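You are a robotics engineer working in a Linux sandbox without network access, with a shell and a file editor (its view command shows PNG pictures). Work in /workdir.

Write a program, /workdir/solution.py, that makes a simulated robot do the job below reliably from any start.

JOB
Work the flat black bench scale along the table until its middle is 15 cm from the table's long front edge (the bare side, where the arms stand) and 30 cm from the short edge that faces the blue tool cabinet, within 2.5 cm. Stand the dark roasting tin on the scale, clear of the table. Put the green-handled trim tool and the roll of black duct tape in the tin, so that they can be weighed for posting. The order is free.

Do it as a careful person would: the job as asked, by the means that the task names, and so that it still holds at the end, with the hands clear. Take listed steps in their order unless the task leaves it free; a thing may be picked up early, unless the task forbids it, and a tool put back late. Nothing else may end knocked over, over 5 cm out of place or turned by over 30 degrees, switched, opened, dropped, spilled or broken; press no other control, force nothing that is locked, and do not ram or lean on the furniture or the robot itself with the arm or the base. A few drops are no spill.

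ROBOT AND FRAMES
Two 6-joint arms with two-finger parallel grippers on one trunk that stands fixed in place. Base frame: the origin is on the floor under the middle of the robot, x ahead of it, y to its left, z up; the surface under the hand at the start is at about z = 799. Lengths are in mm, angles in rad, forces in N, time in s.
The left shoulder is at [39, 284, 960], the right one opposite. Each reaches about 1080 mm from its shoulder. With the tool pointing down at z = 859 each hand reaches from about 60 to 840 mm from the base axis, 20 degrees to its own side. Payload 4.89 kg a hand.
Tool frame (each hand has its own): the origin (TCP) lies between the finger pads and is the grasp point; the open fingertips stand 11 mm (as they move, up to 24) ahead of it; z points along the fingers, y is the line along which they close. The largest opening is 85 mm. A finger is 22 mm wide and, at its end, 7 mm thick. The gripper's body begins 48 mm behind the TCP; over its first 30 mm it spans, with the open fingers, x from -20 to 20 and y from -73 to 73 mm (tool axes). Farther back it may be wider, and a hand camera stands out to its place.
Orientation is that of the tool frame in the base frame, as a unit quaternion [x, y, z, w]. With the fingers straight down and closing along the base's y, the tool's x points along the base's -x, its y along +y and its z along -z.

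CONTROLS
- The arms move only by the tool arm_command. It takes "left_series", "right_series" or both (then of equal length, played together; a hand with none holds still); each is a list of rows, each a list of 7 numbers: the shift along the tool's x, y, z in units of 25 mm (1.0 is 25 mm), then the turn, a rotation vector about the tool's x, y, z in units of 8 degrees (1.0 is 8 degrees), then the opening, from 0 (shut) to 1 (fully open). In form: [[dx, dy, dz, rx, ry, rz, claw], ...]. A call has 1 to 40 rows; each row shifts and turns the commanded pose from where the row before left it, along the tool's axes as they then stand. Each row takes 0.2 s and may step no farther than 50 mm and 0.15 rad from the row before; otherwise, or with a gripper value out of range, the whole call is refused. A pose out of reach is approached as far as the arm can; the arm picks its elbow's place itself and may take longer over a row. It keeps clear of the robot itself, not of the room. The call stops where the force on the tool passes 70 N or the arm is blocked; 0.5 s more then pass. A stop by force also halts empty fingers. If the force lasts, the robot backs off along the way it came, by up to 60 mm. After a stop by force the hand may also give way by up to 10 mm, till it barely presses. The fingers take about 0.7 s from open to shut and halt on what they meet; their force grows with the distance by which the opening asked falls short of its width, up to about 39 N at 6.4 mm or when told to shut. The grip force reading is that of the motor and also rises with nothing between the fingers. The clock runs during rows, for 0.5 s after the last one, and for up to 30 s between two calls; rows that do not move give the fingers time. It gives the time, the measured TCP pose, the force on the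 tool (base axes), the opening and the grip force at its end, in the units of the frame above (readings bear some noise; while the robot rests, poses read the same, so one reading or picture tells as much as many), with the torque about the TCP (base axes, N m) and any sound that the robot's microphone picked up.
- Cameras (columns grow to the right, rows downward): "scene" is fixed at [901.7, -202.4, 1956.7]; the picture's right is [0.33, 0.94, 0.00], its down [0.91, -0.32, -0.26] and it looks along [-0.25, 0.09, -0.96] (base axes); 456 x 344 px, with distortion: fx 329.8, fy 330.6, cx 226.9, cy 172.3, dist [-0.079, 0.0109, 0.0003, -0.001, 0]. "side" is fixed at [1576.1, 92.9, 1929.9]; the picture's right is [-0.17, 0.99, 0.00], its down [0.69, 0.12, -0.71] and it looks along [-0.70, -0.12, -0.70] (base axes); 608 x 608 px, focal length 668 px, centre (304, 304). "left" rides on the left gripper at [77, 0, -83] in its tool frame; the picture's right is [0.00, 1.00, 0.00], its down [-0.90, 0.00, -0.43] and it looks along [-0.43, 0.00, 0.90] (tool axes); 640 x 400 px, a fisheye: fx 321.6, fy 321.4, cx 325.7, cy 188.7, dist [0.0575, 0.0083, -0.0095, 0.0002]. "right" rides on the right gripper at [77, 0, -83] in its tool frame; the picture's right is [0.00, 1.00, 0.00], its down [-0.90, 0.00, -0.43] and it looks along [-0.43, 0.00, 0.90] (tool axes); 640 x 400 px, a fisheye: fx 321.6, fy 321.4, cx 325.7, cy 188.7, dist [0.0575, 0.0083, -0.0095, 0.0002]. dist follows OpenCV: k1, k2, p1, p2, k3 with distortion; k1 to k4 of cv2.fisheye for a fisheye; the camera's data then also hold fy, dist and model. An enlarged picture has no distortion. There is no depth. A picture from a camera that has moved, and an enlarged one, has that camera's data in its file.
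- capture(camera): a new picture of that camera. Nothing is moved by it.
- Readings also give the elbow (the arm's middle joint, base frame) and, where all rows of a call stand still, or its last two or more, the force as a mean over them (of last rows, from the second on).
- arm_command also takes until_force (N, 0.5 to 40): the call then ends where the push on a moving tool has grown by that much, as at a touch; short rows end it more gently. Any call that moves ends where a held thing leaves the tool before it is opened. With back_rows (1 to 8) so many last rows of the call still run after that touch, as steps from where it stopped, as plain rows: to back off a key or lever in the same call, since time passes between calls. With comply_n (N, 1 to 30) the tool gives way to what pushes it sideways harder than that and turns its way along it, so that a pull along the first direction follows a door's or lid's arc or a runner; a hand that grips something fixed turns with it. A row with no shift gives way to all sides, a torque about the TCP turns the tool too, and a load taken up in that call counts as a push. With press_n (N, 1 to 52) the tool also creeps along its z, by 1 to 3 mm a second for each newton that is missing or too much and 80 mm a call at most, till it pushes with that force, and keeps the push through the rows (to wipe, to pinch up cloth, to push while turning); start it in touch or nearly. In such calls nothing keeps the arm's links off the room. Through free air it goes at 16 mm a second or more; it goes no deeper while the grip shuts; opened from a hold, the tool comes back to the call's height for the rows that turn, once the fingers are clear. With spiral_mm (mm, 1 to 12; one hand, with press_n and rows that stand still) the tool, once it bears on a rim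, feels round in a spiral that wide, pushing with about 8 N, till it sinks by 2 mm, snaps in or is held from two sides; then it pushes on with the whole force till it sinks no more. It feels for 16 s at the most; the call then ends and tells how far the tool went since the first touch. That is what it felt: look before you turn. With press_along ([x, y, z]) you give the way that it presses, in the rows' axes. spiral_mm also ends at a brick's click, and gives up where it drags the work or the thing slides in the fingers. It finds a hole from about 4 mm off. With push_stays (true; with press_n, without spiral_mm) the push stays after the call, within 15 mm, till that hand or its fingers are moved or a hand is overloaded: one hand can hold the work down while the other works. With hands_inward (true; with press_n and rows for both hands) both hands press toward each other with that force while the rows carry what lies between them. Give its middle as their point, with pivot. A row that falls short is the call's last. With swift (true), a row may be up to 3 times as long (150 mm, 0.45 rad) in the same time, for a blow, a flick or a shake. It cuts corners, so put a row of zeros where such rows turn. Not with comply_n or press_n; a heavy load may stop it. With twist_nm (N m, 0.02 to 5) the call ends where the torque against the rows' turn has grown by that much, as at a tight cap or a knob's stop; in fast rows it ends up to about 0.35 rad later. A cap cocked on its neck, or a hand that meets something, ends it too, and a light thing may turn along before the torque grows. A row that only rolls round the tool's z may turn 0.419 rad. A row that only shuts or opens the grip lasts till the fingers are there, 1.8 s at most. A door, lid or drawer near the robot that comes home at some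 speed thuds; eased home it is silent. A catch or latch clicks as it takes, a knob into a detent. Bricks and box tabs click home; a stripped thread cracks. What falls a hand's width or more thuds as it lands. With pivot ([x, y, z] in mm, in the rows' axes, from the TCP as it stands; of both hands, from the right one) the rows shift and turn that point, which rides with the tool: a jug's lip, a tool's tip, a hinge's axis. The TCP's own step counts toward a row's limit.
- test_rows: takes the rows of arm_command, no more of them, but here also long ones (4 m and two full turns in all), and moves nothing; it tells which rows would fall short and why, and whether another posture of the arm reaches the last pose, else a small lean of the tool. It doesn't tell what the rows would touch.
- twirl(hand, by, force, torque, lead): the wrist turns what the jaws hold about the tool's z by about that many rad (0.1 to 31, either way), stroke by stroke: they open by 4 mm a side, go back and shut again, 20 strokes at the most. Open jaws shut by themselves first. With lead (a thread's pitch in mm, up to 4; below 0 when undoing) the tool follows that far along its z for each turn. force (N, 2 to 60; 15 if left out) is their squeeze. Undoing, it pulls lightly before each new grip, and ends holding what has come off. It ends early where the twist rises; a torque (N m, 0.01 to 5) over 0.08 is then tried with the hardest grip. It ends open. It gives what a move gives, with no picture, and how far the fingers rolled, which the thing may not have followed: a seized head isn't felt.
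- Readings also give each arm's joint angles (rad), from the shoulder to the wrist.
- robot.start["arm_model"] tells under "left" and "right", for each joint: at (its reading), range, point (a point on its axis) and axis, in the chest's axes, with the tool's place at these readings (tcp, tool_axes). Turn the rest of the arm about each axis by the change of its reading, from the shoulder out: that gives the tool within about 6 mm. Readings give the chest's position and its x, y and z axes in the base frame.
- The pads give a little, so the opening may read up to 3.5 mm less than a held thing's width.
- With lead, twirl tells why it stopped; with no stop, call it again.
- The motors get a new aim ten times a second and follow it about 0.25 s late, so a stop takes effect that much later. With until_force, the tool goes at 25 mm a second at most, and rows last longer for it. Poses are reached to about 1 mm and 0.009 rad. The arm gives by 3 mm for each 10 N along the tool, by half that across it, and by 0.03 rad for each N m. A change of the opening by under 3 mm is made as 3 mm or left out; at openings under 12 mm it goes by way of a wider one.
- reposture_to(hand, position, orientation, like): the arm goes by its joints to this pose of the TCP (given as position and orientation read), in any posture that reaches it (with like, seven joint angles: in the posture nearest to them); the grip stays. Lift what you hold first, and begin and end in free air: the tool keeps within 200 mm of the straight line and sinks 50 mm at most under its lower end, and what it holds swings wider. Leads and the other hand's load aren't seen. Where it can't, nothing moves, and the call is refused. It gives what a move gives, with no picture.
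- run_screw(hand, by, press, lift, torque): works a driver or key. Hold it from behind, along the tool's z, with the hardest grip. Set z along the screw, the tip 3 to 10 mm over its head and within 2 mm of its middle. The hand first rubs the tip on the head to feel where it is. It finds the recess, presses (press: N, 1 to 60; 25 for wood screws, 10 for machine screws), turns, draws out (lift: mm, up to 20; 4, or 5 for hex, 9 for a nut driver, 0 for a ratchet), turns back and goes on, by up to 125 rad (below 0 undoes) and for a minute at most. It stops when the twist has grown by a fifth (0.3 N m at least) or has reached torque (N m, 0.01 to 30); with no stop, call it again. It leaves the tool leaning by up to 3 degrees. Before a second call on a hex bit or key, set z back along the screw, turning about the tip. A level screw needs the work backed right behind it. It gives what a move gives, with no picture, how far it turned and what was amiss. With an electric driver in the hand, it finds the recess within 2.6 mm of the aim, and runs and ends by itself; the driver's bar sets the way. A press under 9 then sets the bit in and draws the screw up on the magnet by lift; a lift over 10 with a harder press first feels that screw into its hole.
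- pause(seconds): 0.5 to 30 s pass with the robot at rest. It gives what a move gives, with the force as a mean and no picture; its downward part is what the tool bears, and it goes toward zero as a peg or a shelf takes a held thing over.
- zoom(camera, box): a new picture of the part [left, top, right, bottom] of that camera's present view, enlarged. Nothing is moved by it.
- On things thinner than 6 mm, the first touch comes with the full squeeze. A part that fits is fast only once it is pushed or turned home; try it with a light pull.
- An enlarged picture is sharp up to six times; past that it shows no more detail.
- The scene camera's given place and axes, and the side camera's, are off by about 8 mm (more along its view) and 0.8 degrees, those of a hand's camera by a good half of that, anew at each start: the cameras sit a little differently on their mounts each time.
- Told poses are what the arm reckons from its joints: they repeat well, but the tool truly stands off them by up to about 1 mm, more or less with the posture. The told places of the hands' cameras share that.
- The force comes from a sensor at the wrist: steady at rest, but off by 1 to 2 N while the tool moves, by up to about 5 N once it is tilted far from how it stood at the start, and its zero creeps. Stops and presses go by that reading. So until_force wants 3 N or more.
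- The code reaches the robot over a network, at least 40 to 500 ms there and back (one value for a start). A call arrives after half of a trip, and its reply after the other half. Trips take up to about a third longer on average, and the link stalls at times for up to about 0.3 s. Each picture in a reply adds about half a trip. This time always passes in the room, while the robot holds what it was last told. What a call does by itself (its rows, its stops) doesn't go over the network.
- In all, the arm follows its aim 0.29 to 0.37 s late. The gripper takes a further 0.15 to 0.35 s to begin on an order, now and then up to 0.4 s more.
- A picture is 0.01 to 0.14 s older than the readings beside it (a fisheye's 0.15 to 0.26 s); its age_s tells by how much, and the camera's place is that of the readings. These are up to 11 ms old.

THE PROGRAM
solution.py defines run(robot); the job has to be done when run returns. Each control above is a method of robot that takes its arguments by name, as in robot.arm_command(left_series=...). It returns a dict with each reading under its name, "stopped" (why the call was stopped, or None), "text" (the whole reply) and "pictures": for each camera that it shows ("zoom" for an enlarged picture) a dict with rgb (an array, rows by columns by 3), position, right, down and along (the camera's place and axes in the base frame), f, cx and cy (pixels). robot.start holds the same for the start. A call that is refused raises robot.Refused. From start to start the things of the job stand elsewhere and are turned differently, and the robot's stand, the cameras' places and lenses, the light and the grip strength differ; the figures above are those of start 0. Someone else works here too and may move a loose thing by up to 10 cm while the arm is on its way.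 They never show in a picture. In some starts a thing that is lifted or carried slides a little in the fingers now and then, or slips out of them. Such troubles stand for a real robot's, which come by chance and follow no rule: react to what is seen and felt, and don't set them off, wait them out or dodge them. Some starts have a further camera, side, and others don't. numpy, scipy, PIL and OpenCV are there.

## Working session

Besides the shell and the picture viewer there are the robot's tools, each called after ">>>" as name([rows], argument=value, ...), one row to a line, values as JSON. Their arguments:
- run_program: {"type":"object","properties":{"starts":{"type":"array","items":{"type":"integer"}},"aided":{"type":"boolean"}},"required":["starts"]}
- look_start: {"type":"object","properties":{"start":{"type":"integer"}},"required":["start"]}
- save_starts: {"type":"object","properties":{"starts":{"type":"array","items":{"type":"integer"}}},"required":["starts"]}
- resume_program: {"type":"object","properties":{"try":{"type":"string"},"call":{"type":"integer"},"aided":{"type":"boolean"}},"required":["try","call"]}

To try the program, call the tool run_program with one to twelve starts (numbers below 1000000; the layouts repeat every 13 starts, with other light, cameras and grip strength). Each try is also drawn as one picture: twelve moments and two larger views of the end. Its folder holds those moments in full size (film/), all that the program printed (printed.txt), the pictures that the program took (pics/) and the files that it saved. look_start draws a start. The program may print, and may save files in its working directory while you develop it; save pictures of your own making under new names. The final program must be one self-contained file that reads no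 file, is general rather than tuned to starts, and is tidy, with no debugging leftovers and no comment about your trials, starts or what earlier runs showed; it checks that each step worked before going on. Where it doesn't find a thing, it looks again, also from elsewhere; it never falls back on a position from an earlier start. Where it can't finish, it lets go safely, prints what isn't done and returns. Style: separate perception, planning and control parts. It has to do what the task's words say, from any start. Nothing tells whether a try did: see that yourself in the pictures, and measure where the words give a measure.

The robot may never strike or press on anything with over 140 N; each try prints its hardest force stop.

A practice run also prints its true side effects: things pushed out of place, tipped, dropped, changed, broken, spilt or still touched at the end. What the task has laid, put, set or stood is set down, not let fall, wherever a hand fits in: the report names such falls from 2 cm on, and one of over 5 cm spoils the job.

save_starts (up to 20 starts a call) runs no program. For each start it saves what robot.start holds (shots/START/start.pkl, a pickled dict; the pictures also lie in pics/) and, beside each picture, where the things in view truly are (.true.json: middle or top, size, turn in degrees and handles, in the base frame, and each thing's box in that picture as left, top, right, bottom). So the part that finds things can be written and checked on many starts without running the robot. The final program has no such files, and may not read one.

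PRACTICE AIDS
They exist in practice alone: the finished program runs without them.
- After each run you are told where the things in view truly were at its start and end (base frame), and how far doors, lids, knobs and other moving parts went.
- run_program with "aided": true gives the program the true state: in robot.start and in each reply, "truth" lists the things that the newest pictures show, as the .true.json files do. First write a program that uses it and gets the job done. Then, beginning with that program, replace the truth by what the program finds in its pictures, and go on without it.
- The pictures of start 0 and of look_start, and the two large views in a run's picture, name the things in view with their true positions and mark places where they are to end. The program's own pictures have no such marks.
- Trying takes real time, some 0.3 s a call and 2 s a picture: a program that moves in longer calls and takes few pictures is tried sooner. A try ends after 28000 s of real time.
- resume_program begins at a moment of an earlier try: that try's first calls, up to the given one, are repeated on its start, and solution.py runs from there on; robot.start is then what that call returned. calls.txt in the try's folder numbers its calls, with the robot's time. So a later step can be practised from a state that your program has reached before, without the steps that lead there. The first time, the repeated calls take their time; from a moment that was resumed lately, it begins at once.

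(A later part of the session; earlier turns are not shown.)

```bash
cd /workdir && sed -n 1140,1480p solution.py
```

```text
            view = self.look(hand, viewpoint(hand, self.known[shape].p, yaw, LOOK_DISTANCE[shape] * farther))
            if self.spot_near(shape, view):
                self.gauge(shape, hand, view, yaw)
                return view
        return None

    def gauge(self, shape, hand, view, yaw):
        """If the shape lies propped up, one view leaves its height in doubt: fit it to a second one as well."""
        pose = self.known[shape]
        if abs(pose.p[2] - shape.height - self.ground(shape, pose.p)) > 10 or pose.tilt > 8 * DEG:
            aside = yaw + (-80 if yaw > 0 else 80) * DEG
            views = [view, self.look(hand, viewpoint(hand, pose.p, aside, LOOK_DISTANCE[shape]))]
            for reach in (14, 10, 6):
                sighting = refine(shape, views, pose, reach, HELD)
                pose = sighting.pose
            if sighting.fit > GOOD_FIT:
                self.known[shape] = pose

    def locate(self, shape, hand):
        """Find the shape anew with this hand's camera, going over the whole table if need be; gives the view."""
        view = self.look_near(shape, hand) if shape in self.known else None
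        start = self.known[shape].p if shape in self.known else ARM_BASE[hand]
        for place in [] if view else sorted(SWEEP, key=lambda place: flat_distance(place, start)):
            nearer = "left" if place[1] > 0 else "right"
            self.park(other(nearer))
            wide = self.look(nearer, viewpoint(nearer, at_height(place, self.table), 0, 430))
            if self.spot(shape, wide, below(wide), 350):
                view = self.look_near(shape, hand)
                if view:
                    break
        if not view:
            raise Setback(f"the {shape.name} is not to be seen")
        return view

    def confirm(self, shape, view, pose, tolerance):
        """The pose as this close, partial view shows it, provided that the thing is still there.

        Poor light can spoil a close view every time, so each alarm makes the next check more lenient.
        """
        sighting, least_fit = refine(shape, [view], pose, 6, CHECKED), max(0.3, 0.5 - 0.07 * self.alarms[shape])
        if sighting.fit < least_fit or sighting.seen < 0.12 or flat_distance(sighting.pose.p, pose.p) > tolerance:
            self.alarms[shape] += 1
            raise Setback(f"the {shape.name} is no longer where it was seen")
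        return sighting.pose


# ======================================================================================================
# The job
# ======================================================================================================

@dataclass
class Handling:
    """The fingers' opening round a thing, the widths that mean it is held, and the force that sets it down."""
    opening: float
    held_widths: tuple
    touch: float


HANDLING = {TIN: Handling(46.0, (4.0, 24.0), 6.5), TOOL: Handling(48.0, (22.0, 40.0), 4.0),
            TAPE: Handling(44.0, (14.0, 28.0), 5.5)}
PUSH_LIMIT, PUSH_TOLERANCE, KEEP_TOLERANCE = 30.0, 7.0, GOAL_TOLERANCE - 6.0
# Tries at each part of the job, and rounds in which the looking itself may fail.
MOST_TRIES, MOST_BLIND_TRIES = {SCALE: 14, TIN: 10, TOOL: 9, TAPE: 9}, 4
AIMS = {SCALE: "the scale at its place", TIN: "the tin on the scale",
        TOOL: "the trim tool in the tin", TAPE: "the tape in the tin"}


@dataclass
class Load:
    """A thing's pose in the frame of each hand that holds it, and the poses through which it has been carried."""
    shape: Shape
    grips: dict = field(default_factory=dict)
    trail: list = field(default_factory=list)

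    @property
    def hand(self):
        return next(iter(self.grips))


class Job:
    def __init__(self, robot):
        self.arms = Arms(robot)
        self.lookout = Lookout(self.arms)
        self.known = self.lookout.known
        self.load = Load(TIN)
        self.undone = list(AIMS)
        self.tries, self.blocked = Counter(), set()

    @property
    def goal(self):
        return self.known[CORNER].to_world((*GOAL_FROM_CORNER, 0))

    def run(self):
        try:
            self.work()
        finally:
            self.withdraw()
            print("Not done: " + "; ".join(AIMS[shape] for shape in self.undone) + "." if self.undone else "Done.")

    def work(self):
        """Look at what is done, do the next part, and so on until all is done or out of tries."""
        steps = {SCALE: self.move_scale, TIN: self.stand_tin, TOOL: self.stow_tool, TAPE: self.stow_tape}
        while self.tries[None] < MOST_BLIND_TRIES:
            part = None
            try:
                if not self.lookout.surveyed:
                    self.lookout.survey()
                self.inspect()
                remaining = [shape for shape in self.undone if self.tries[shape] < MOST_TRIES[shape]]
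                if not remaining or (TIN in self.undone and remaining[0] in (TOOL, TAPE)):
                    return
                part = remaining[0]
                steps[part]()
            except Setback as setback:
                print(f"Looking again: {setback}.")
                self.let_go()
            self.tries[part] += 1

    def tin_by_scale(self):
        return (TIN in self.known and SCALE in self.known
                and flat_distance(self.known[TIN].p, self.known[SCALE].p) < 200)

    def inspect(self):
        """Look over the scale and all that should be on it, and note what is not done."""
        lookout, known, done = self.lookout, self.known, set()
        view = lookout.locate(TIN, "right") if self.tin_by_scale() else None
        if view is None or not lookout.spot_near(SCALE, view):
            lookout.locate(SCALE, "right")
        begun = self.tin_by_scale() or self.tries[SCALE] > MOST_TRIES[SCALE] // 2
        if flat_distance(known[SCALE].p, self.goal) < (KEEP_TOLERANCE if begun else PUSH_TOLERANCE):
            done.add(SCALE)
        if view and stands_on(known[TIN], known[SCALE]):
            done.add(TIN)
        for shape in (TAPE, TOOL):
            if view and shape in known and flat_distance(known[shape].p, known[TIN].p) < 200:
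                seen = lookout.spot_near(shape, view) or lookout.look_near(shape, "right")
                if seen and lies_in(shape, known[shape], known[TIN]):
                    done.add(shape)
        self.undone = [shape for shape in AIMS if shape not in done]

    # ---- the steps

    def move_scale(self):
        """Give the scale one push toward its place, or first get the tin out of the way."""
        arms, scale, corner = self.arms, self.known[SCALE].levelled(), self.known[CORNER]
        if TIN in self.known and crowds(self.known[TIN], scale):
            aside = corner.to_world((STAGE[0], corner.to_local(scale.p)[1] + 440, TIN_HEIGHT))
            self.move_tin(Pose.level(aside, self.known[TIN].yaw), Pose.level(aside, self.known[TIN].yaw))
            return
        push = self.choose(SCALE, plan_pushes(scale, corner, self.goal))
        arms.grip(["right"], FULL_OPENING)
        self.approach(SCALE, "right", push, scale)
        travel = push.route[0].p - scale.p
        short = arms.feel({"right": arms.pose("right").moved(travel)}, PUSH_LIMIT)
        self.known[SCALE] = scale.moved(travel - unit(travel) * (short + PUSH_GAP))
        clear = arms.pose("right").moved(-unit(travel) * PUSH_GAP)
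        arms.move({"right": clear}, {"right": hover(clear, self.lookout.table)}, pace=CAREFUL)

    def stand_tin(self):
        scale = self.known[SCALE].levelled().at_height(self.lookout.table + SCALE_HEIGHT)
        stage = Pose.level(self.known[CORNER].to_world(STAGE) + UP * TIN_HEIGHT, scale.yaw)
        self.move_tin(scale @ Pose.level(TIN_ON_SCALE), stage)

    def move_tin(self, seat, stopover):
        """Carry the tin to its seat if both hands can; else slide it to the stopover."""
        lookout = self.lookout
        lookout.locate(TIN, "left")
        tin = self.known[TIN]
        transfer = self.pick(TIN, plan_lift(tin, seat, lookout.table) + plan_slide(tin, stopover))
        self.carry(transfer.route[:-1])
        if self.tin_by_scale():
            lookout.confirm(SCALE, lookout.look("right").behind([(TIN, self.held())]), self.known[SCALE], 6)
        if not -9 < self.lower(transfer.route[-1].p[2]) < 20:
            raise Setback("the tin did not come to rest where it should")
        self.release()

    def stow_tool(self):
        tin, corner = self.known[TIN].levelled(), self.known[CORNER]
        hand = "right" if TOOL in self.known and self.known[TOOL].p[1] < tin.p[1] else "left"
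        view, tape = self.lookout.locate(TOOL, hand), None if TAPE in self.undone else self.known[TAPE]
        self.stow(self.pick(TOOL, plan_tool(hand, self.known[TOOL], view, tin, tape, corner)), 10)

    def stow_tape(self):
        view, tin = self.lookout.locate(TAPE, "right"), self.known[TIN].levelled()
        tool = tool_seats(tin, None)[0] if TOOL in self.undone else self.known[TOOL]
        tape = self.known[TAPE]
        transfer = self.pick(TAPE, plan_tape(tape, view.behind([(TAPE, tape)]), tin, tool, self.known[CORNER]))
        self.stow(transfer, 12 if tape_seat(tin, tool)[1] > 3 else 20)

    def stow(self, transfer, allowance):
        """Bring what is held over the tin and lower it in; let go only if it comes to rest near the tin's floor."""
        shape, planned_for = self.load.shape, self.known[TIN].levelled()
        self.carry(transfer.route[:1])
        self.measure()
        self.carry(transfer.route[1:-1])
        view = self.measure().behind([(shape, self.held())])
        tin = self.lookout.confirm(TIN, view, planned_for, 8).levelled().at_height(planned_for.p[2])
        over, seat = (tin @ planned_for.inverse() @ pose for pose in transfer.route[-2:])
        for _ in range(3):
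            self.carry([over])
            self.lower(seat.p[2])
            self.measure()
            if -9 < self.held().p[2] - seat.p[2] < allowance:
                self.release()
                return
            self.carry([self.held().at_height(over.p[2])])
            self.measure()
        raise Setback(f"the {shape.name} did not come to rest in the tin")

    # ---- taking, carrying and setting down

    def choose(self, shape, plans):
        """The first plan that the arms can follow and that has not been found blocked."""
        tested = 0
        for plan in sorted(plans, key=lambda plan: (shape, plan.label) in self.blocked):
            stations = plan.stations(self.lookout.table)
            if tested < 60 and all(wrist_allows(hand, stations) for hand in plan.grasps):
                tested += 1
                if self.arms.can_reach(stations):
                    return plan
        raise Setback(f"the {shape.name} is out of reach")

    def approach(self, shape, hand, plan, pose):
        """Feel the hand down to the thing, checking before and after that it is at about this pose; gives the pose."""
        arms, lookout = self.arms, self.lookout
        seen = lookout.confirm(shape, lookout.look(hand, hover(plan.hands_for(pose)[hand], lookout.table)), pose, 8)
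        pose = pose.moved(at_height(seen.p - pose.p, 0))
        target = plan.hands_for(pose)[hand]
        arms.move({hand: hover(target, lookout.table)}, pace=SLOW)
        short = arms.feel({hand: target}, LIGHT_TOUCH)
        lookout.confirm(shape, lookout.look(hand), pose, 4)
        if short > 4:
            self.blocked.add((shape, plan.label))
            raise Setback(f"something is in the fingers' way beside the {shape.name}")
        return pose

    def pick(self, shape, plans):
        """Take hold of the thing by the best plan that can be followed; gives that plan."""
        arms, handling, transfer = self.arms, HANDLING[shape], self.choose(shape, plans)
        self.load, pose = Load(shape), transfer.thing
        arms.grip(transfer.grasps, handling.opening)
        for hand in transfer.grasps:
            pose = self.approach(shape, hand, transfer, pose)
            arms.grip([hand], 0.0)
            if not handling.held_widths[0] < arms.width(hand) < handling.held_widths[1]:
                arms.grip([hand], handling.opening)
                raise Setback(f"the fingers did not close on the {shape.name}")
            self.load.grips[hand] = arms.pose(hand).inverse() @ pose
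        return transfer

    def held(self):
        return self.arms.pose(self.load.hand) @ self.load.grips[self.load.hand]

    def check_hold(self):
        """Note where the load is, and raise a setback if it has left the fingers of a hand."""
        load = self.load
        self.known[load.shape] = self.held()
        empty = [hand for hand in load.grips if self.arms.width(hand) < HANDLING[load.shape].held_widths[0]]
        if empty:
            load.grips, load.trail = {hand: grip for hand, grip in load.grips.items() if hand not in empty}, []
            raise Setback(f"the {load.shape.name} slipped out of the fingers")

    def carry(self, poses):
        stations = [{hand: pose @ grip.inverse() for hand, grip in self.load.grips.items()} for pose in poses]
        try:
            self.arms.move(*stations, pace=CAREFUL)
            self.load.trail += poses
        finally:
            self.check_hold()

    def measure(self):
        """See how the load sits in the fingers now; gives the view."""
        load, view = self.load, self.lookout.look(self.load.hand)
        self.check_hold()
        hand = self.arms.pose(load.hand)
        sighting = search_held(load.shape, view, hand, self.held())
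        if sighting.fit > 0.55 and sighting.seen > 0.3:
            load.grips[load.hand] = hand.inverse() @ sighting.pose
        if (load.trail[-1] @ load.grips[load.hand].inverse()).tilt > 45 * DEG:
            raise Setback(f"the {load.shape.name} hangs askew")
        return view

    def lower(self, height):
        """Lower the load straight down until it bears; gives how far above the expected height that is.

        A stop well above that height counts only if a further try ends at the same place.
        """
        stops = [math.inf]
        while len(stops) < 7:
            descent = UP * (height - 12 - self.held().p[2])
            self.arms.feel({hand: self.arms.pose(hand).moved(descent) for hand in self.load.grips},
                           HANDLING[self.load.shape].touch)
            self.check_hold()
            stops.append(self.held().p[2] - height)
            if stops[-1] < 6 or stops[-2] - stops[-1] < 2:
                break
        return stops[-1]

    def release(self):
        load, hands = self.load, list(self.load.grips)
        self.known[load.shape] = self.held().levelled()
        load.grips = {}
        self.arms.grip(hands, HANDLING[load.shape].opening)
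        self.arms.move({hand: hover(self.arms.pose(hand), self.lookout.table) for hand in hands}, pace=SLOW)

    def let_go(self):
        """Put down whatever is still held, if possible back where it came from."""
        load = self.load

        def go_back():
            if load.trail:
                self.carry([self.held().at_height(load.trail[-1].p[2]), *reversed(load.trail)])

        def go_down():
            self.lower(self.lookout.ground(load.shape, self.held().p) + load.shape.height)

        for step in (go_back, go_down, self.release):
            try:
                if load.grips:
                    step()
            except Setback as setback:
                print(f"While putting the {load.shape.name} down: {setback}.")

    def withdraw(self):
        """Let go and take both hands away from the work."""
        for action in (self.let_go, lambda: self.lookout.park("left"), lambda: self.lookout.park("right")):
            try:
                action()
            except Setback as setback:
                print(f"While withdrawing: {setback}.")


def run(robot):
    Job(robot).run()
```

>>> run_program(starts=[100,101,102,103,104,105,106,107,108,109,110,111], aided=false)

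```text
start 100: the program ran to its end; ended at 423 s after 218 calls; force stops 0; side effects: none; picture: runs/016_start100/film.png
truly, at the start (base frame, mm): bench scale middle [512.0, -136.0, 806.0], turned -65.0 degrees; bare table strip top [475.0, 200.0, 797.0], turned -90.0 degrees; roasting tin middle [447.0, 204.0, 822.0], turned -85.0 degrees; bench scale pan top [528.0, -129.0, 815.0], turned -65.0 degrees; trim clip tool middle [786.0, 248.0, 813.0], turned -90.0 degrees; duct tape roll middle [855.0, -489.0, 824.0], turned 173.0 degrees; bench scale tare button middle [457.0, -222.0, 816.0], slid to -0.0 (shut 0.0, open 2.0); rail bolt middle [785.0, -255.0, 853.0], turned -90.0 degrees; port gasket middle [797.0, -193.0, 869.0], turned -90.0 degrees; rail bolt middle [770.0, -148.0, 853.0], turned -90.0 degrees; port gasket middle [812.0, -295.0, 869.0], turned -90.0 degrees; near right captive bolt middle [792.0, -366.0, 849.0], slid to -0.0 (shut 0.0, open 10.0); port gasket middle [781.0, -88.0, 869.0], turned -90.0 degrees; oil-stained paper wad middle [802.0, -293.0, 832.0]; port gasket middle [866.0, -247.0, 869.0], turned -90.0 degrees; port gasket middle [850.0, -143.0, 869.0], turned -90.0 degrees
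truly, at the end (base frame, mm): bench scale middle [481.0, -301.0, 806.0], turned -67.0 degrees; bare table strip top [475.0, 200.0, 797.0], turned -90.0 degrees; roasting tin middle [506.0, -291.0, 840.0], turned -68.0 degrees; bench scale pan top [498.0, -294.0, 815.0], turned -67.0 degrees; trim clip tool middle [477.0, -300.0, 832.0], turned 155.0 degrees; duct tape roll middle [550.0, -345.0, 843.0], turned 141.0 degrees; bench scale tare button middle [424.0, -385.0, 816.0], slid to -0.0 (shut 0.0, open 2.0)
truly, parts that move: bench scale tare button slides from 0 (shut) to 2 (open) mm: -0 at the start, -0 to -0 on the way, -0 at the end; near right captive bolt slides from 0 (shut) to 10 (open) mm: -0 at the start, -0 to -0 on the way, -0 at the end; near left captive bolt slides from 0 (shut) to 10 (open) mm: -0 at the start, -0 to -0 on the way, -0 at the end; lockout tail cap turns from 0 (shut) to 90 (open) degrees: 0 at the start, 0 to 0 on the way, 0 at the end; pliers handle turns from 0 (shut) to 22 (open) degrees: -0 at the start, -0 to -0 on the way, -0 at the end; far right captive bolt slides from 0 (shut) to 10 (open) mm: -0 at the start, -0 to -0 on the way, -0 at the end; near second captive bolt slides from 0 (shut) to 10 (open) mm: -0 at the start, -0 to -0 on the way, -0 at the end; near third captive bolt slides from 0 (shut) to 10 (open) mm: -0 at the start, -0 to -0 on the way, -0 at the end
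Looking again: the scale is no longer where it was seen.
Done.

start 101: the program ran to its end; ended at 479 s after 253 calls; force stops 0; side effects: none; picture: runs/016_start101/film.png
truly, at the start (base frame, mm): bench scale middle [561.0, -158.0, 806.0], turned -65.0 degrees; bare table strip top [525.0, 200.0, 797.0], turned -90.0 degrees; roasting tin middle [570.0, 180.0, 822.0], turned -86.0 degrees; bench scale pan top [577.0, -151.0, 815.0], turned -65.0 degrees; trim clip tool middle [836.0, 248.0, 813.0], turned -90.0 degrees; duct tape roll middle [943.0, -449.0, 824.0], turned -90.0 degrees; rail bolt middle [835.0, -255.0, 853.0], turned -90.0 degrees; bench scale tare button middle [506.0, -244.0, 816.0], slid to -0.0 (shut 0.0, open 2.0); port gasket middle [862.0, -295.0, 869.0], turned -90.0 degrees; port gasket middle [847.0, -193.0, 869.0], turned -90.0 degrees; near right captive bolt middle [842.0, -366.0, 849.0], slid to -0.0 (shut 0.0, open 10.0); rail bolt middle [820.0, -148.0, 853.0], turned -90.0 degrees; oil-stained paper wad middle [852.0, -293.0, 832.0]; dust cap middle [804.0, -428.0, 811.0], turned -90.0 degrees; port gasket middle [831.0, -88.0, 869.0], turned -90.0 degrees; port gasket middle [916.0, -247.0, 869.0], turned -90.0 degrees
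truly, at the end (base frame, mm): bench scale middle [532.0, -301.0, 806.0], turned -64.0 degrees; bare table strip top [525.0, 200.0, 797.0], turned -90.0 degrees; roasting tin middle [556.0, -295.0, 840.0], turned -65.0 degrees; bench scale pan top [548.0, -294.0, 815.0], turned -64.0 degrees; trim clip tool middle [526.0, -301.0, 832.0], turned 159.0 degrees; duct tape roll middle [604.0, -349.0, 843.0], turned -62.0 degrees; bench scale tare button middle [478.0, -388.0, 816.0], slid to -0.0 (shut 0.0, open 2.0)
truly, parts that move: bench scale tare button slides from 0 (shut) to 2 (open) mm: -0 at the start, -0 to -0 on the way, -0 at the end; near right captive bolt slides from 0 (shut) to 10 (open) mm: -0 at the start, -0 to -0 on the way, -0 at the end; pliers handle turns from 0 (shut) to 22 (open) degrees: -0 at the start, -0 to -0 on the way, -0 at the end; lockout tail cap turns from 0 (shut) to 90 (open) degrees: 0 at the start, 0 to 0 on the way, 0 at the end; flashlight button slides from 0 (shut) to 2 (open) mm: -0 at the start, -0 to -0 on the way, -0 at the end; near second captive bolt slides from 0 (shut) to 10 (open) mm: -0 at the start, -0 to -0 on the way, -0 at the end; far right captive bolt slides from 0 (shut) to 10 (open) mm: -0 at the start, -0 to -0 on the way, -0 at the end; near third captive bolt slides from 0 (shut) to 10 (open) mm: -0 at the start, -0 to -0 on the way, -0 at the end
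Looking again: the tin is no longer where it was seen.
Looking again: the trim tool slipped out of the fingers.
Done.

start 102: the program ran to its end; ended at 398 s after 196 calls; force stops 0; side effects: none; picture: runs/016_start102/film.png
truly, at the start (base frame, mm): bench scale middle [469.0, -90.0, 806.0], turned -65.0 degrees; bare table strip top [425.0, 250.0, 797.0], turned -90.0 degrees; roasting tin middle [426.0, 349.0, 822.0], turned 10.0 degrees; bench scale pan top [485.0, -82.0, 815.0], turned -65.0 degrees; trim clip tool middle [736.0, 298.0, 813.0], turned -90.0 degrees; duct tape roll middle [843.0, -399.0, 824.0], turned -90.0 degrees; near third captive bolt middle [700.0, -220.0, 842.0], slid to -0.0 (shut 0.0, open 10.0); port gasket middle [762.0, -245.0, 869.0], turned -90.0 degrees; rail bolt middle [735.0, -205.0, 853.0], turned -90.0 degrees; near right captive bolt middle [742.0, -316.0, 849.0], slid to -0.0 (shut 0.0, open 10.0); port gasket middle [747.0, -143.0, 869.0], turned -90.0 degrees; oil-stained paper wad middle [752.0, -243.0, 832.0]; near second captive bolt middle [684.0, -118.0, 842.0], slid to -0.0 (shut 0.0, open 10.0); rail bolt middle [720.0, -98.0, 853.0], turned -90.0 degrees; port gasket middle [816.0, -197.0, 869.0], turned -90.0 degrees; dust cap middle [704.0, -378.0, 811.0], turned -90.0 degrees
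truly, at the end (base frame, mm): bench scale middle [426.0, -250.0, 806.0], turned -66.0 degrees; bare table strip top [425.0, 250.0, 797.0], turned -90.0 degrees; roasting tin middle [450.0, -241.0, 840.0], turned -66.0 degrees; bench scale pan top [442.0, -242.0, 815.0], turned -66.0 degrees; trim clip tool middle [422.0, -251.0, 832.0], turned 156.0 degrees; duct tape roll middle [497.0, -296.0, 843.0], turned -16.0 degrees
truly, parts that move: near third captive bolt slides from 0 (shut) to 10 (open) mm: -0 at the start, -0 to -0 on the way, -0 at the end; near right captive bolt slides from 0 (shut) to 10 (open) mm: -0 at the start, -0 to -0 on the way, -0 at the end; near second captive bolt slides from 0 (shut) to 10 (open) mm: -0 at the start, -0 to -0 on the way, -0 at the end; near left captive bolt slides from 0 (shut) to 10 (open) mm: -0 at the start, -0 to -0 on the way, -0 at the end; pliers handle turns from 0 (shut) to 22 (open) degrees: -0 at the start, -0 to -0 on the way, -0 at the end; telescopic handle slides from 0 (shut) to 70 (open) mm: -0 at the start, -0 to -0 on the way, -0 at the end; far left captive bolt slides from 0 (shut) to 10 (open) mm: -0 at the start, -0 to -0 on the way, -0 at the end; flashlight button slides from 0 (shut) to 2 (open) mm: -0 at the start, -0 to -0 on the way, -0 at the end
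Looking again: the scale is no longer where it was seen.
Done.

start 103: the program ran to its end; ended at 318 s after 166 calls; force stops 0; side effects: none; picture: runs/016_start103/film.png
truly, at the start (base frame, mm): bench scale middle [569.0, -196.0, 806.0], turned -65.0 degrees; bare table strip top [525.0, 150.0, 797.0], turned -90.0 degrees; roasting tin middle [533.0, 234.0, 822.0], turned -80.0 degrees; bench scale pan top [585.0, -188.0, 815.0], turned -65.0 degrees; trim clip tool middle [836.0, 198.0, 813.0], turned -90.0 degrees; duct tape roll middle [943.0, -499.0, 824.0], turned -90.0 degrees; bench scale tare button middle [514.0, -282.0, 816.0], slid to -0.0 (shut 0.0, open 2.0); rail bolt middle [835.0, -305.0, 853.0], turned -90.0 degrees; port gasket middle [862.0, -345.0, 869.0], turned -90.0 degrees; port gasket middle [847.0, -242.0, 869.0], turned -90.0 degrees; near right captive bolt middle [842.0, -416.0, 849.0], slid to -0.0 (shut 0.0, open 10.0); rail bolt middle [820.0, -197.0, 853.0], turned -90.0 degrees; oil-stained paper wad middle [852.0, -343.0, 832.0]; dust cap middle [804.0, -478.0, 811.0], turned -90.0 degrees; port gasket middle [831.0, -138.0, 869.0], turned -90.0 degrees; port gasket middle [916.0, -297.0, 869.0], turned -90.0 degrees
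truly, at the end (base frame, mm): bench scale middle [533.0, -352.0, 806.0], turned -65.0 degrees; bare table strip top [525.0, 150.0, 797.0], turned -90.0 degrees; roasting tin middle [555.0, -341.0, 840.0], turned -67.0 degrees; bench scale pan top [549.0, -345.0, 815.0], turned -65.0 degrees; trim clip tool middle [527.0, -351.0, 832.0], turned 156.0 degrees; duct tape roll middle [600.0, -396.0, 843.0], turned -136.0 degrees; bench scale tare button middle [478.0, -438.0, 816.0], slid to -0.0 (shut 0.0, open 2.0)
truly, parts that move: bench scale tare button slides from 0 (shut) to 2 (open) mm: -0 at the start, -0 to -0 on the way, -0 at the end; near right captive bolt slides from 0 (shut) to 10 (open) mm: -0 at the start, -0 to -0 on the way, -0 at the end; lockout tail cap turns from 0 (shut) to 90 (open) degrees: 0 at the start, 0 to 0 on the way, 0 at the end; pliers handle turns from 0 (shut) to 22 (open) degrees: -0 at the start, -0 to -0 on the way, -0 at the end; near second captive bolt slides from 0 (shut) to 10 (open) mm: -0 at the start, -0 to -0 on the way, -0 at the end; near third captive bolt slides from 0 (shut) to 10 (open) mm: -0 at the start, -0 to -0 on the way, -0 at the end; far right captive bolt slides from 0 (shut) to 10 (open) mm: -0 at the start, -0 to -0 on the way, -0 at the end; near left captive bolt slides from 0 (shut) to 10 (open) mm: -0 at the start, -0 to -0 on the way, -0 at the end
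Done.

start 104: the program ran to its end; ended at 325 s after 164 calls; force stops 0; side effects: none; picture: runs/016_start104/film.png
truly, at the start (base frame, mm): bench scale middle [463.0, -154.0, 806.0], turned -65.0 degrees; bare table strip top [425.0, 200.0, 797.0], turned -90.0 degrees; roasting tin middle [362.0, 302.0, 822.0], turned -86.0 degrees; bench scale pan top [479.0, -146.0, 815.0], turned -65.0 degrees; trim clip tool middle [736.0, 248.0, 813.0], turned -90.0 degrees; duct tape roll middle [843.0, -449.0, 824.0], turned -90.0 degrees; near right captive bolt middle [742.0, -366.0, 849.0], slid to -0.0 (shut 0.0, open 10.0); port gasket middle [762.0, -295.0, 869.0], turned -90.0 degrees; near third captive bolt middle [700.0, -270.0, 842.0], slid to -0.0 (shut 0.0, open 10.0); dust cap middle [704.0, -428.0, 811.0], turned -90.0 degrees; rail bolt middle [735.0, -255.0, 853.0], turned -90.0 degrees; oil-stained paper wad middle [752.0, -293.0, 832.0]; port gasket middle [747.0, -193.0, 869.0], turned -90.0 degrees; port gasket middle [816.0, -247.0, 869.0], turned -90.0 degrees; near second captive bolt middle [684.0, -168.0, 842.0], slid to -0.0 (shut 0.0, open 10.0); rail bolt middle [720.0, -148.0, 853.0], turned -90.0 degrees
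truly, at the end (base frame, mm): bench scale middle [428.0, -300.0, 806.0], turned -65.0 degrees; bare table strip top [425.0, 200.0, 797.0], turned -90.0 degrees; roasting tin middle [453.0, -293.0, 840.0], turned -66.0 degrees; bench scale pan top [444.0, -292.0, 815.0], turned -65.0 degrees; trim clip tool middle [426.0, -302.0, 832.0], turned 157.0 degrees; duct tape roll middle [501.0, -347.0, 843.0], turned 0.0 degrees; bench scale tare button middle [373.0, -386.0, 816.0], slid to -0.0 (shut 0.0, open 2.0)
truly, parts that move: near right captive bolt slides from 0 (shut) to 10 (open) mm: -0 at the start, -0 to -0 on the way, -0 at the end; near third captive bolt slides from 0 (shut) to 10 (open) mm: -0 at the start, -0 to -0 on the way, -0 at the end; near second captive bolt slides from 0 (shut) to 10 (open) mm: -0 at the start, -0 to -0 on the way, -0 at the end; lockout tail cap turns from 0 (shut) to 90 (open) degrees: 0 at the start, 0 to 0 on the way, 0 at the end; pliers handle turns from 0 (shut) to 22 (open) degrees: -0 at the start, -0 to -0 on the way, -0 at the end; telescopic handle slides from 0 (shut) to 70 (open) mm: -0 at the start, -0 to -0 on the way, -0 at the end; bench scale tare button slides from 0 (shut) to 2 (open) mm: -0 at the start, -0 to -0 on the way, -0 at the end; far right captive bolt slides from 0 (shut) to 10 (open) mm: -0 at the start, -0 to -0 on the way, -0 at the end
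Done.

start 105: the program ran to its end; ended at 311 s after 163 calls; force stops 0; side effects: none; picture: runs/016_start105/film.png
truly, at the start (base frame, mm): bench scale middle [487.0, -133.0, 806.0], turned -65.0 degrees; bare table strip top [475.0, 200.0, 797.0], turned -90.0 degrees; roasting tin middle [498.0, 254.0, 822.0], turned 110.0 degrees; bench scale pan top [503.0, -125.0, 815.0], turned -65.0 degrees; trim clip tool middle [786.0, 248.0, 813.0], turned -90.0 degrees; duct tape roll middle [857.0, -466.0, 824.0], turned 85.0 degrees; bench scale tare button middle [432.0, -219.0, 816.0], slid to -0.0 (shut 0.0, open 2.0); near left captive bolt middle [742.0, -27.0, 847.0], slid to -0.0 (shut 0.0, open 10.0); pliers handle middle [811.0, 84.0, 805.0], turned to -0.0 degrees (shut 0.0, open 22.0); hose pliers middle [822.0, 102.0, 805.0], turned -90.0 degrees; port gasket middle [781.0, -88.0, 869.0], turned -90.0 degrees; port gasket middle [834.0, -38.0, 869.0], turned -90.0 degrees; universal joint middle [805.0, 28.0, 807.0], turned 57.0 degrees; near second captive bolt middle [734.0, -168.0, 842.0], slid to -0.0 (shut 0.0, open 10.0); near third captive bolt middle [750.0, -270.0, 842.0], slid to -0.0 (shut 0.0, open 10.0); flashlight middle [806.0, 302.0, 817.0], turned -58.0 degrees
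truly, at the end (base frame, mm): bench scale middle [481.0, -300.0, 806.0], turned -66.0 degrees; bare table strip top [475.0, 200.0, 797.0], turned -90.0 degrees; roasting tin middle [503.0, -291.0, 840.0], turned 116.0 degrees; bench scale pan top [497.0, -292.0, 815.0], turned -66.0 degrees; trim clip tool middle [474.0, -301.0, 832.0], turned 159.0 degrees; duct tape roll middle [549.0, -342.0, 843.0], turned 38.0 degrees; bench scale tare button middle [425.0, -385.0, 816.0], slid to -0.0 (shut 0.0, open 2.0)
truly, parts that move: bench scale tare button slides from 0 (shut) to 2 (open) mm: -0 at the start, -0 to -0 on the way, -0 at the end; near left captive bolt slides from 0 (shut) to 10 (open) mm: -0 at the start, -0 to -0 on the way, -0 at the end; pliers handle turns from 0 (shut) to 22 (open) degrees: -0 at the start, -0 to -0 on the way, -0 at the end; near second captive bolt slides from 0 (shut) to 10 (open) mm: -0 at the start, -0 to -0 on the way, -0 at the end; near third captive bolt slides from 0 (shut) to 10 (open) mm: -0 at the start, -0 to -0 on the way, -0 at the end; swivel drive turns from -10 (shut) to 115 (open) degrees: 0 at the start, 0 to 0 on the way, 0 at the end; lockout tail cap turns from 0 (shut) to 90 (open) degrees: 0 at the start, 0 to 0 on the way, 0 at the end; flashlight button slides from 0 (shut) to 2 (open) mm: -0 at the start, -0 to -0 on the way, -0 at the end
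Done.

start 106: the program ran to its end; ended at 375 s after 182 calls; force stops 0; side effects: none; picture: runs/016_start106/film.png
truly, at the start (base frame, mm): bench scale middle [535.0, -160.0, 806.0], turned -65.0 degrees; bare table strip top [525.0, 200.0, 797.0], turned -90.0 degrees; roasting tin middle [524.0, 417.0, 822.0], turned -92.0 degrees; bench scale pan top [551.0, -153.0, 815.0], turned -65.0 degrees; trim clip tool middle [836.0, 248.0, 813.0], turned -90.0 degrees; duct tape roll middle [943.0, -449.0, 824.0], turned -90.0 degrees; bench scale tare button middle [480.0, -246.0, 816.0], slid to -0.0 (shut 0.0, open 2.0); rail bolt middle [835.0, -255.0, 853.0], turned -90.0 degrees; rail bolt middle [820.0, -148.0, 853.0], turned -90.0 degrees; port gasket middle [847.0, -193.0, 869.0], turned -90.0 degrees; port gasket middle [862.0, -295.0, 869.0], turned -90.0 degrees; port gasket middle [831.0, -88.0, 869.0], turned -90.0 degrees; near right captive bolt middle [842.0, -366.0, 849.0], slid to -0.0 (shut 0.0, open 10.0); oil-stained paper wad middle [852.0, -293.0, 832.0]; dust cap middle [804.0, -428.0, 811.0], turned -90.0 degrees; intake manifold middle [873.0, -178.0, 835.0], turned -90.0 degrees
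truly, at the end (base frame, mm): bench scale middle [531.0, -299.0, 806.0], turned -65.0 degrees; bare table strip top [525.0, 200.0, 797.0], turned -90.0 degrees; roasting tin middle [554.0, -289.0, 840.0], turned -65.0 degrees; bench scale pan top [547.0, -291.0, 815.0], turned -65.0 degrees; trim clip tool middle [528.0, -299.0, 832.0], turned 158.0 degrees; duct tape roll middle [602.0, -344.0, 843.0], turned -48.0 degrees; bench scale tare button middle [477.0, -386.0, 816.0], slid to -0.0 (shut 0.0, open 2.0)
truly, parts that move: bench scale tare button slides from 0 (shut) to 2 (open) mm: -0 at the start, -0 to -0 on the way, -0 at the end; near right captive bolt slides from 0 (shut) to 10 (open) mm: -0 at the start, -0 to -0 on the way, -0 at the end; pliers handle turns from 0 (shut) to 22 (open) degrees: -0 at the start, -0 to -0 on the way, -0 at the end; lockout tail cap turns from 0 (shut) to 90 (open) degrees: 0 at the start, 0 to 0 on the way, 0 at the end; near third captive bolt slides from 0 (shut) to 10 (open) mm: -0 at the start, -0 to -0 on the way, -0 at the end; near second captive bolt slides from 0 (shut) to 10 (open) mm: -0 at the start, -0 to -0 on the way, -0 at the end; far right captive bolt slides from 0 (shut) to 10 (open) mm: -0 at the start, -0 to -0 on the way, -0 at the end; near left captive bolt slides from 0 (shut) to 10 (open) mm: -0 at the start, -0 to -0 on the way, -0 at the end
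Looking again: the tape is no longer where it was seen.
Done.

start 107: the program ran to its end; ended at 395 s after 189 calls; force stops 0; side effects: none; picture: runs/016_start107/film.png
truly, at the start (base frame, mm): bench scale middle [498.0, -188.0, 806.0], turned -65.0 degrees; bare table strip top [475.0, 150.0, 797.0], turned -90.0 degrees; roasting tin middle [438.0, 304.0, 822.0], turned 78.0 degrees; bench scale pan top [514.0, -180.0, 815.0], turned -65.0 degrees; trim clip tool middle [786.0, 198.0, 813.0], turned -90.0 degrees; duct tape roll middle [893.0, -499.0, 824.0], turned -90.0 degrees; bench scale tare button middle [443.0, -274.0, 816.0], slid to -0.0 (shut 0.0, open 2.0); rail bolt middle [770.0, -198.0, 853.0], turned -90.0 degrees; port gasket middle [781.0, -138.0, 869.0], turned -90.0 degrees; port gasket middle [797.0, -243.0, 869.0], turned -90.0 degrees; flashlight middle [806.0, 252.0, 817.0], turned -58.0 degrees; rail bolt middle [785.0, -305.0, 853.0], turned -90.0 degrees; hose pliers middle [822.0, 52.0, 805.0], turned -90.0 degrees; pliers handle middle [811.0, 34.0, 805.0], turned to -0.0 degrees (shut 0.0, open 22.0); universal joint middle [805.0, -22.0, 807.0], turned 57.0 degrees; port gasket middle [834.0, -88.0, 869.0], turned -90.0 degrees
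truly, at the end (base frame, mm): bench scale middle [482.0, -352.0, 806.0], turned -65.0 degrees; bare table strip top [475.0, 150.0, 797.0], turned -90.0 degrees; roasting tin middle [503.0, -346.0, 840.0], turned 113.0 degrees; bench scale pan top [499.0, -345.0, 815.0], turned -65.0 degrees; trim clip tool middle [475.0, -355.0, 832.0], turned 156.0 degrees; duct tape roll middle [548.0, -402.0, 843.0], turned -15.0 degrees; bench scale tare button middle [427.0, -438.0, 816.0], slid to -0.0 (shut 0.0, open 2.0)
truly, parts that move: bench scale tare button slides from 0 (shut) to 2 (open) mm: -0 at the start, -0 to -0 on the way, -0 at the end; pliers handle turns from 0 (shut) to 22 (open) degrees: -0 at the start, -0 to -0 on the way, -0 at the end; swivel drive turns from -10 (shut) to 115 (open) degrees: 0 at the start, 0 to 0 on the way, 0 at the end; lockout tail cap turns from 0 (shut) to 90 (open) degrees: 0 at the start, 0 to 0 on the way, 0 at the end; near second captive bolt slides from 0 (shut) to 10 (open) mm: -0 at the start, -0 to -0 on the way, -0 at the end; far right captive bolt slides from 0 (shut) to 10 (open) mm: -0 at the start, -0 to -0 on the way, -0 at the end; near right captive bolt slides from 0 (shut) to 10 (open) mm: -0 at the start, -0 to -0 on the way, -0 at the end; near third captive bolt slides from 0 (shut) to 10 (open) mm: -0 at the start, -0 to -0 on the way, -0 at the end
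Done.

start 108: the program ran to its end; ended at 333 s after 163 calls; force stops 0; side effects: none; picture: runs/016_start108/film.png
truly, at the start (base frame, mm): bench scale middle [485.0, -106.0, 806.0], turned -65.0 degrees; bare table strip top [475.0, 250.0, 797.0], turned -90.0 degrees; roasting tin middle [502.0, 404.0, 822.0], turned 84.0 degrees; bench scale pan top [501.0, -98.0, 815.0], turned -65.0 degrees; trim clip tool middle [786.0, 298.0, 813.0], turned -90.0 degrees; duct tape roll middle [893.0, -399.0, 824.0], turned -90.0 degrees; bench scale tare button middle [430.0, -192.0, 816.0], slid to -0.0 (shut 0.0, open 2.0); rail bolt middle [785.0, -205.0, 853.0], turned -90.0 degrees; rail bolt middle [770.0, -97.0, 853.0], turned -90.0 degrees; port gasket middle [797.0, -142.0, 869.0], turned -90.0 degrees; port gasket middle [812.0, -245.0, 869.0], turned -90.0 degrees; port gasket middle [781.0, -38.0, 869.0], turned -90.0 degrees; near right captive bolt middle [792.0, -316.0, 849.0], slid to -0.0 (shut 0.0, open 10.0); oil-stained paper wad middle [802.0, -243.0, 832.0]; dust cap middle [754.0, -378.0, 811.0], turned -90.0 degrees; intake manifold middle [823.0, -128.0, 835.0], turned -90.0 degrees
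truly, at the end (base frame, mm): bench scale middle [482.0, -246.0, 806.0], turned -65.0 degrees; bare table strip top [475.0, 250.0, 797.0], turned -90.0 degrees; roasting tin middle [505.0, -235.0, 840.0], turned 114.0 degrees; bench scale pan top [498.0, -238.0, 815.0], turned -65.0 degrees; trim clip tool middle [477.0, -245.0, 832.0], turned 157.0 degrees; duct tape roll middle [552.0, -287.0, 843.0], turned -15.0 degrees
truly, parts that move: bench scale tare button slides from 0 (shut) to 2 (open) mm: -0 at the start, -0 to -0 on the way, -0 at the end; near right captive bolt slides from 0 (shut) to 10 (open) mm: -0 at the start, -0 to -0 on the way, -0 at the end; pliers handle turns from 0 (shut) to 22 (open) degrees: -0 at the start, -0 to -0 on the way, -0 at the end; swivel drive turns from -10 (shut) to 115 (open) degrees: 0 at the start, 0 to 0 on the way, 0 at the end; far left captive bolt slides from 0 (shut) to 10 (open) mm: -0 at the start, -0 to -0 on the way, -0 at the end; telescopic handle slides from 0 (shut) to 70 (open) mm: -0 at the start, -0 to -0 on the way, -0 at the end; flashlight button slides from 0 (shut) to 2 (open) mm: -0 at the start, -0 to -0 on the way, -0 at the end; near third captive bolt slides from 0 (shut) to 10 (open) mm: -0 at the start, -0 to -0 on the way, -0 at the end
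Done.

start 109: the program ran to its end; ended at 338 s after 162 calls; force stops 0; side effects: none; picture: runs/016_start109/film.png
truly, at the start (base frame, mm): bench scale middle [480.0, -138.0, 806.0], turned -65.0 degrees; bare table strip top [475.0, 200.0, 797.0], turned -90.0 degrees; roasting tin middle [474.0, 366.0, 822.0], turned -53.0 degrees; bench scale pan top [496.0, -130.0, 815.0], turned -65.0 degrees; trim clip tool middle [786.0, 248.0, 813.0], turned -90.0 degrees; duct tape roll middle [893.0, -449.0, 824.0], turned -90.0 degrees; bench scale tare button middle [425.0, -224.0, 816.0], slid to -0.0 (shut 0.0, open 2.0); rail bolt middle [770.0, -148.0, 853.0], turned -90.0 degrees; port gasket middle [797.0, -193.0, 869.0], turned -90.0 degrees; rail bolt middle [785.0, -255.0, 853.0], turned -90.0 degrees; port gasket middle [781.0, -88.0, 869.0], turned -90.0 degrees; port gasket middle [812.0, -295.0, 869.0], turned -90.0 degrees; oil-stained paper wad middle [802.0, -293.0, 832.0]; near right captive bolt middle [792.0, -366.0, 849.0], slid to -0.0 (shut 0.0, open 10.0); flashlight middle [806.0, 302.0, 817.0], turned -58.0 degrees; port gasket middle [850.0, -143.0, 869.0], turned -90.0 degrees
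truly, at the end (base frame, mm): bench scale middle [482.0, -301.0, 806.0], turned -65.0 degrees; bare table strip top [475.0, 200.0, 797.0], turned -90.0 degrees; roasting tin middle [508.0, -289.0, 840.0], turned -66.0 degrees; bench scale pan top [498.0, -293.0, 815.0], turned -65.0 degrees; trim clip tool middle [481.0, -297.0, 832.0], turned 158.0 degrees; duct tape roll middle [554.0, -341.0, 843.0], turned -15.0 degrees; bench scale tare button middle [427.0, -387.0, 816.0], slid to -0.0 (shut 0.0, open 2.0)
truly, parts that move: bench scale tare button slides from 0 (shut) to 2 (open) mm: -0 at the start, -0 to -0 on the way, -0 at the end; near right captive bolt slides from 0 (shut) to 10 (open) mm: -0 at the start, -0 to -0 on the way, -0 at the end; pliers handle turns from 0 (shut) to 22 (open) degrees: -0 at the start, -0 to -0 on the way, -0 at the end; far left captive bolt slides from 0 (shut) to 10 (open) mm: -0 at the start, -0 to -0 on the way, -0 at the end; swivel drive turns from -10 (shut) to 115 (open) degrees: 0 at the start, 0 to 0 on the way, 0 at the end; lockout tail cap turns from 0 (shut) to 90 (open) degrees: 0 at the start, 0 to 0 on the way, 0 at the end; far right captive bolt slides from 0 (shut) to 10 (open) mm: -0 at the start, -0 to -0 on the way, -0 at the end; near second captive bolt slides from 0 (shut) to 10 (open) mm: -0 at the start, -0 to -0 on the way, -0 at the end
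Done.

start 110: the program ran to its end; ended at 358 s after 185 calls; force stops 0; side effects: none; picture: runs/016_start110/film.png
truly, at the start (base frame, mm): bench scale middle [500.0, -100.0, 806.0], turned -65.0 degrees; bare table strip top [475.0, 250.0, 797.0], turned -90.0 degrees; roasting tin middle [474.0, 522.0, 822.0], turned -109.0 degrees; bench scale pan top [516.0, -92.0, 815.0], turned -65.0 degrees; trim clip tool middle [786.0, 298.0, 813.0], turned -90.0 degrees; duct tape roll middle [819.0, -476.0, 824.0], turned 168.0 degrees; flashlight middle [806.0, 352.0, 817.0], turned -58.0 degrees; hose pliers middle [822.0, 152.0, 805.0], turned -90.0 degrees; near left captive bolt middle [742.0, 23.0, 847.0], slid to -0.0 (shut 0.0, open 10.0); 13 mm hex socket middle [857.0, 283.0, 813.0], turned 110.0 degrees; star-drive screw middle [842.0, 221.0, 806.0], turned -163.0 degrees; pliers handle middle [811.0, 134.0, 805.0], turned to -0.0 degrees (shut 0.0, open 22.0); bench scale tare button middle [445.0, -186.0, 816.0], slid to -0.0 (shut 0.0, open 2.0); star-drive screw middle [854.0, 238.0, 806.0], turned -152.0 degrees; rusty hex screw middle [849.0, 211.0, 806.0], turned -172.0 degrees; near second captive bolt middle [734.0, -118.0, 842.0], slid to -0.0 (shut 0.0, open 10.0)
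truly, at the end (base frame, mm): bench scale middle [479.0, -250.0, 806.0], turned -65.0 degrees; bare table strip top [475.0, 250.0, 797.0], turned -90.0 degrees; roasting tin middle [503.0, -241.0, 840.0], turned -65.0 degrees; bench scale pan top [496.0, -242.0, 815.0], turned -65.0 degrees; trim clip tool middle [475.0, -252.0, 832.0], turned 158.0 degrees; duct tape roll middle [550.0, -291.0, 843.0], turned 169.0 degrees
truly, parts that move: near left captive bolt slides from 0 (shut) to 10 (open) mm: -0 at the start, -0 to -0 on the way, -0 at the end; pliers handle turns from 0 (shut) to 22 (open) degrees: -0 at the start, -0 to -0 on the way, -0 at the end; bench scale tare button slides from 0 (shut) to 2 (open) mm: -0 at the start, -0 to -0 on the way, -0 at the end; near second captive bolt slides from 0 (shut) to 10 (open) mm: -0 at the start, -0 to -0 on the way, -0 at the end; far left captive bolt slides from 0 (shut) to 10 (open) mm: -0 at the start, -0 to -0 on the way, -0 at the end; telescopic handle slides from 0 (shut) to 70 (open) mm: -0 at the start, -0 to -0 on the way, -0 at the end; near third captive bolt slides from 0 (shut) to 10 (open) mm: -0 at the start, -0 to -0 on the way, -0 at the end; far right captive bolt slides from 0 (shut) to 10 (open) mm: -0 at the start, -0 to -0 on the way, -0 at the end
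Done.

start 111: the program ran to its end; ended at 339 s after 163 calls; force stops 0; side effects: none; picture: runs/016_start111/film.png
truly, at the start (base frame, mm): bench scale middle [487.0, -191.0, 806.0], turned -65.0 degrees; bare table strip top [475.0, 150.0, 797.0], turned -90.0 degrees; roasting tin middle [521.0, 346.0, 822.0], turned 91.0 degrees; bench scale pan top [503.0, -183.0, 815.0], turned -65.0 degrees; trim clip tool middle [786.0, 198.0, 813.0], turned -90.0 degrees; duct tape roll middle [817.0, -579.0, 824.0], turned -9.0 degrees; near third captive bolt middle [750.0, -320.0, 842.0], slid to -0.0 (shut 0.0, open 10.0); rail bolt middle [785.0, -305.0, 853.0], turned -90.0 degrees; port gasket middle [812.0, -345.0, 869.0], turned -90.0 degrees; near right captive bolt middle [792.0, -416.0, 849.0], slid to -0.0 (shut 0.0, open 10.0); port gasket middle [797.0, -243.0, 869.0], turned -90.0 degrees; near second captive bolt middle [733.0, -218.0, 842.0], slid to -0.0 (shut 0.0, open 10.0); oil-stained paper wad middle [802.0, -343.0, 832.0]; dust cap middle [754.0, -478.0, 811.0], turned -90.0 degrees; bench scale tare button middle [432.0, -277.0, 816.0], slid to -0.0 (shut 0.0, open 2.0); rail bolt middle [770.0, -198.0, 853.0], turned -90.0 degrees
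truly, at the end (base frame, mm): bench scale middle [480.0, -348.0, 806.0], turned -64.0 degrees; bare table strip top [475.0, 150.0, 797.0], turned -90.0 degrees; roasting tin middle [503.0, -339.0, 840.0], turned 116.0 degrees; bench scale pan top [496.0, -341.0, 815.0], turned -64.0 degrees; trim clip tool middle [473.0, -350.0, 832.0], turned 158.0 degrees; duct tape roll middle [551.0, -394.0, 843.0], turned -11.0 degrees; bench scale tare button middle [426.0, -435.0, 816.0], slid to -0.0 (shut 0.0, open 2.0)
truly, parts that move: near third captive bolt slides from 0 (shut) to 10 (open) mm: -0 at the start, -0 to -0 on the way, -0 at the end; near right captive bolt slides from 0 (shut) to 10 (open) mm: -0 at the start, -0 to -0 on the way, -0 at the end; near second captive bolt slides from 0 (shut) to 10 (open) mm: -0 at the start, -0 to -0 on the way, -0 at the end; bench scale tare button slides from 0 (shut) to 2 (open) mm: -0 at the start, -0 to -0 on the way, -0 at the end; near left captive bolt slides from 0 (shut) to 10 (open) mm: -0 at the start, -0 to -0 on the way, -0 at the end; pliers handle turns from 0 (shut) to 22 (open) degrees: -0 at the start, -0 to -0 on the way, -0 at the end; lockout tail cap turns from 0 (shut) to 90 (open) degrees: 0 at the start, 0 to 0 on the way, 0 at the end; far right captive bolt slides from 0 (shut) to 10 (open) mm: -0 at the start, -0 to -0 on the way, -0 at the end
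Done.
```

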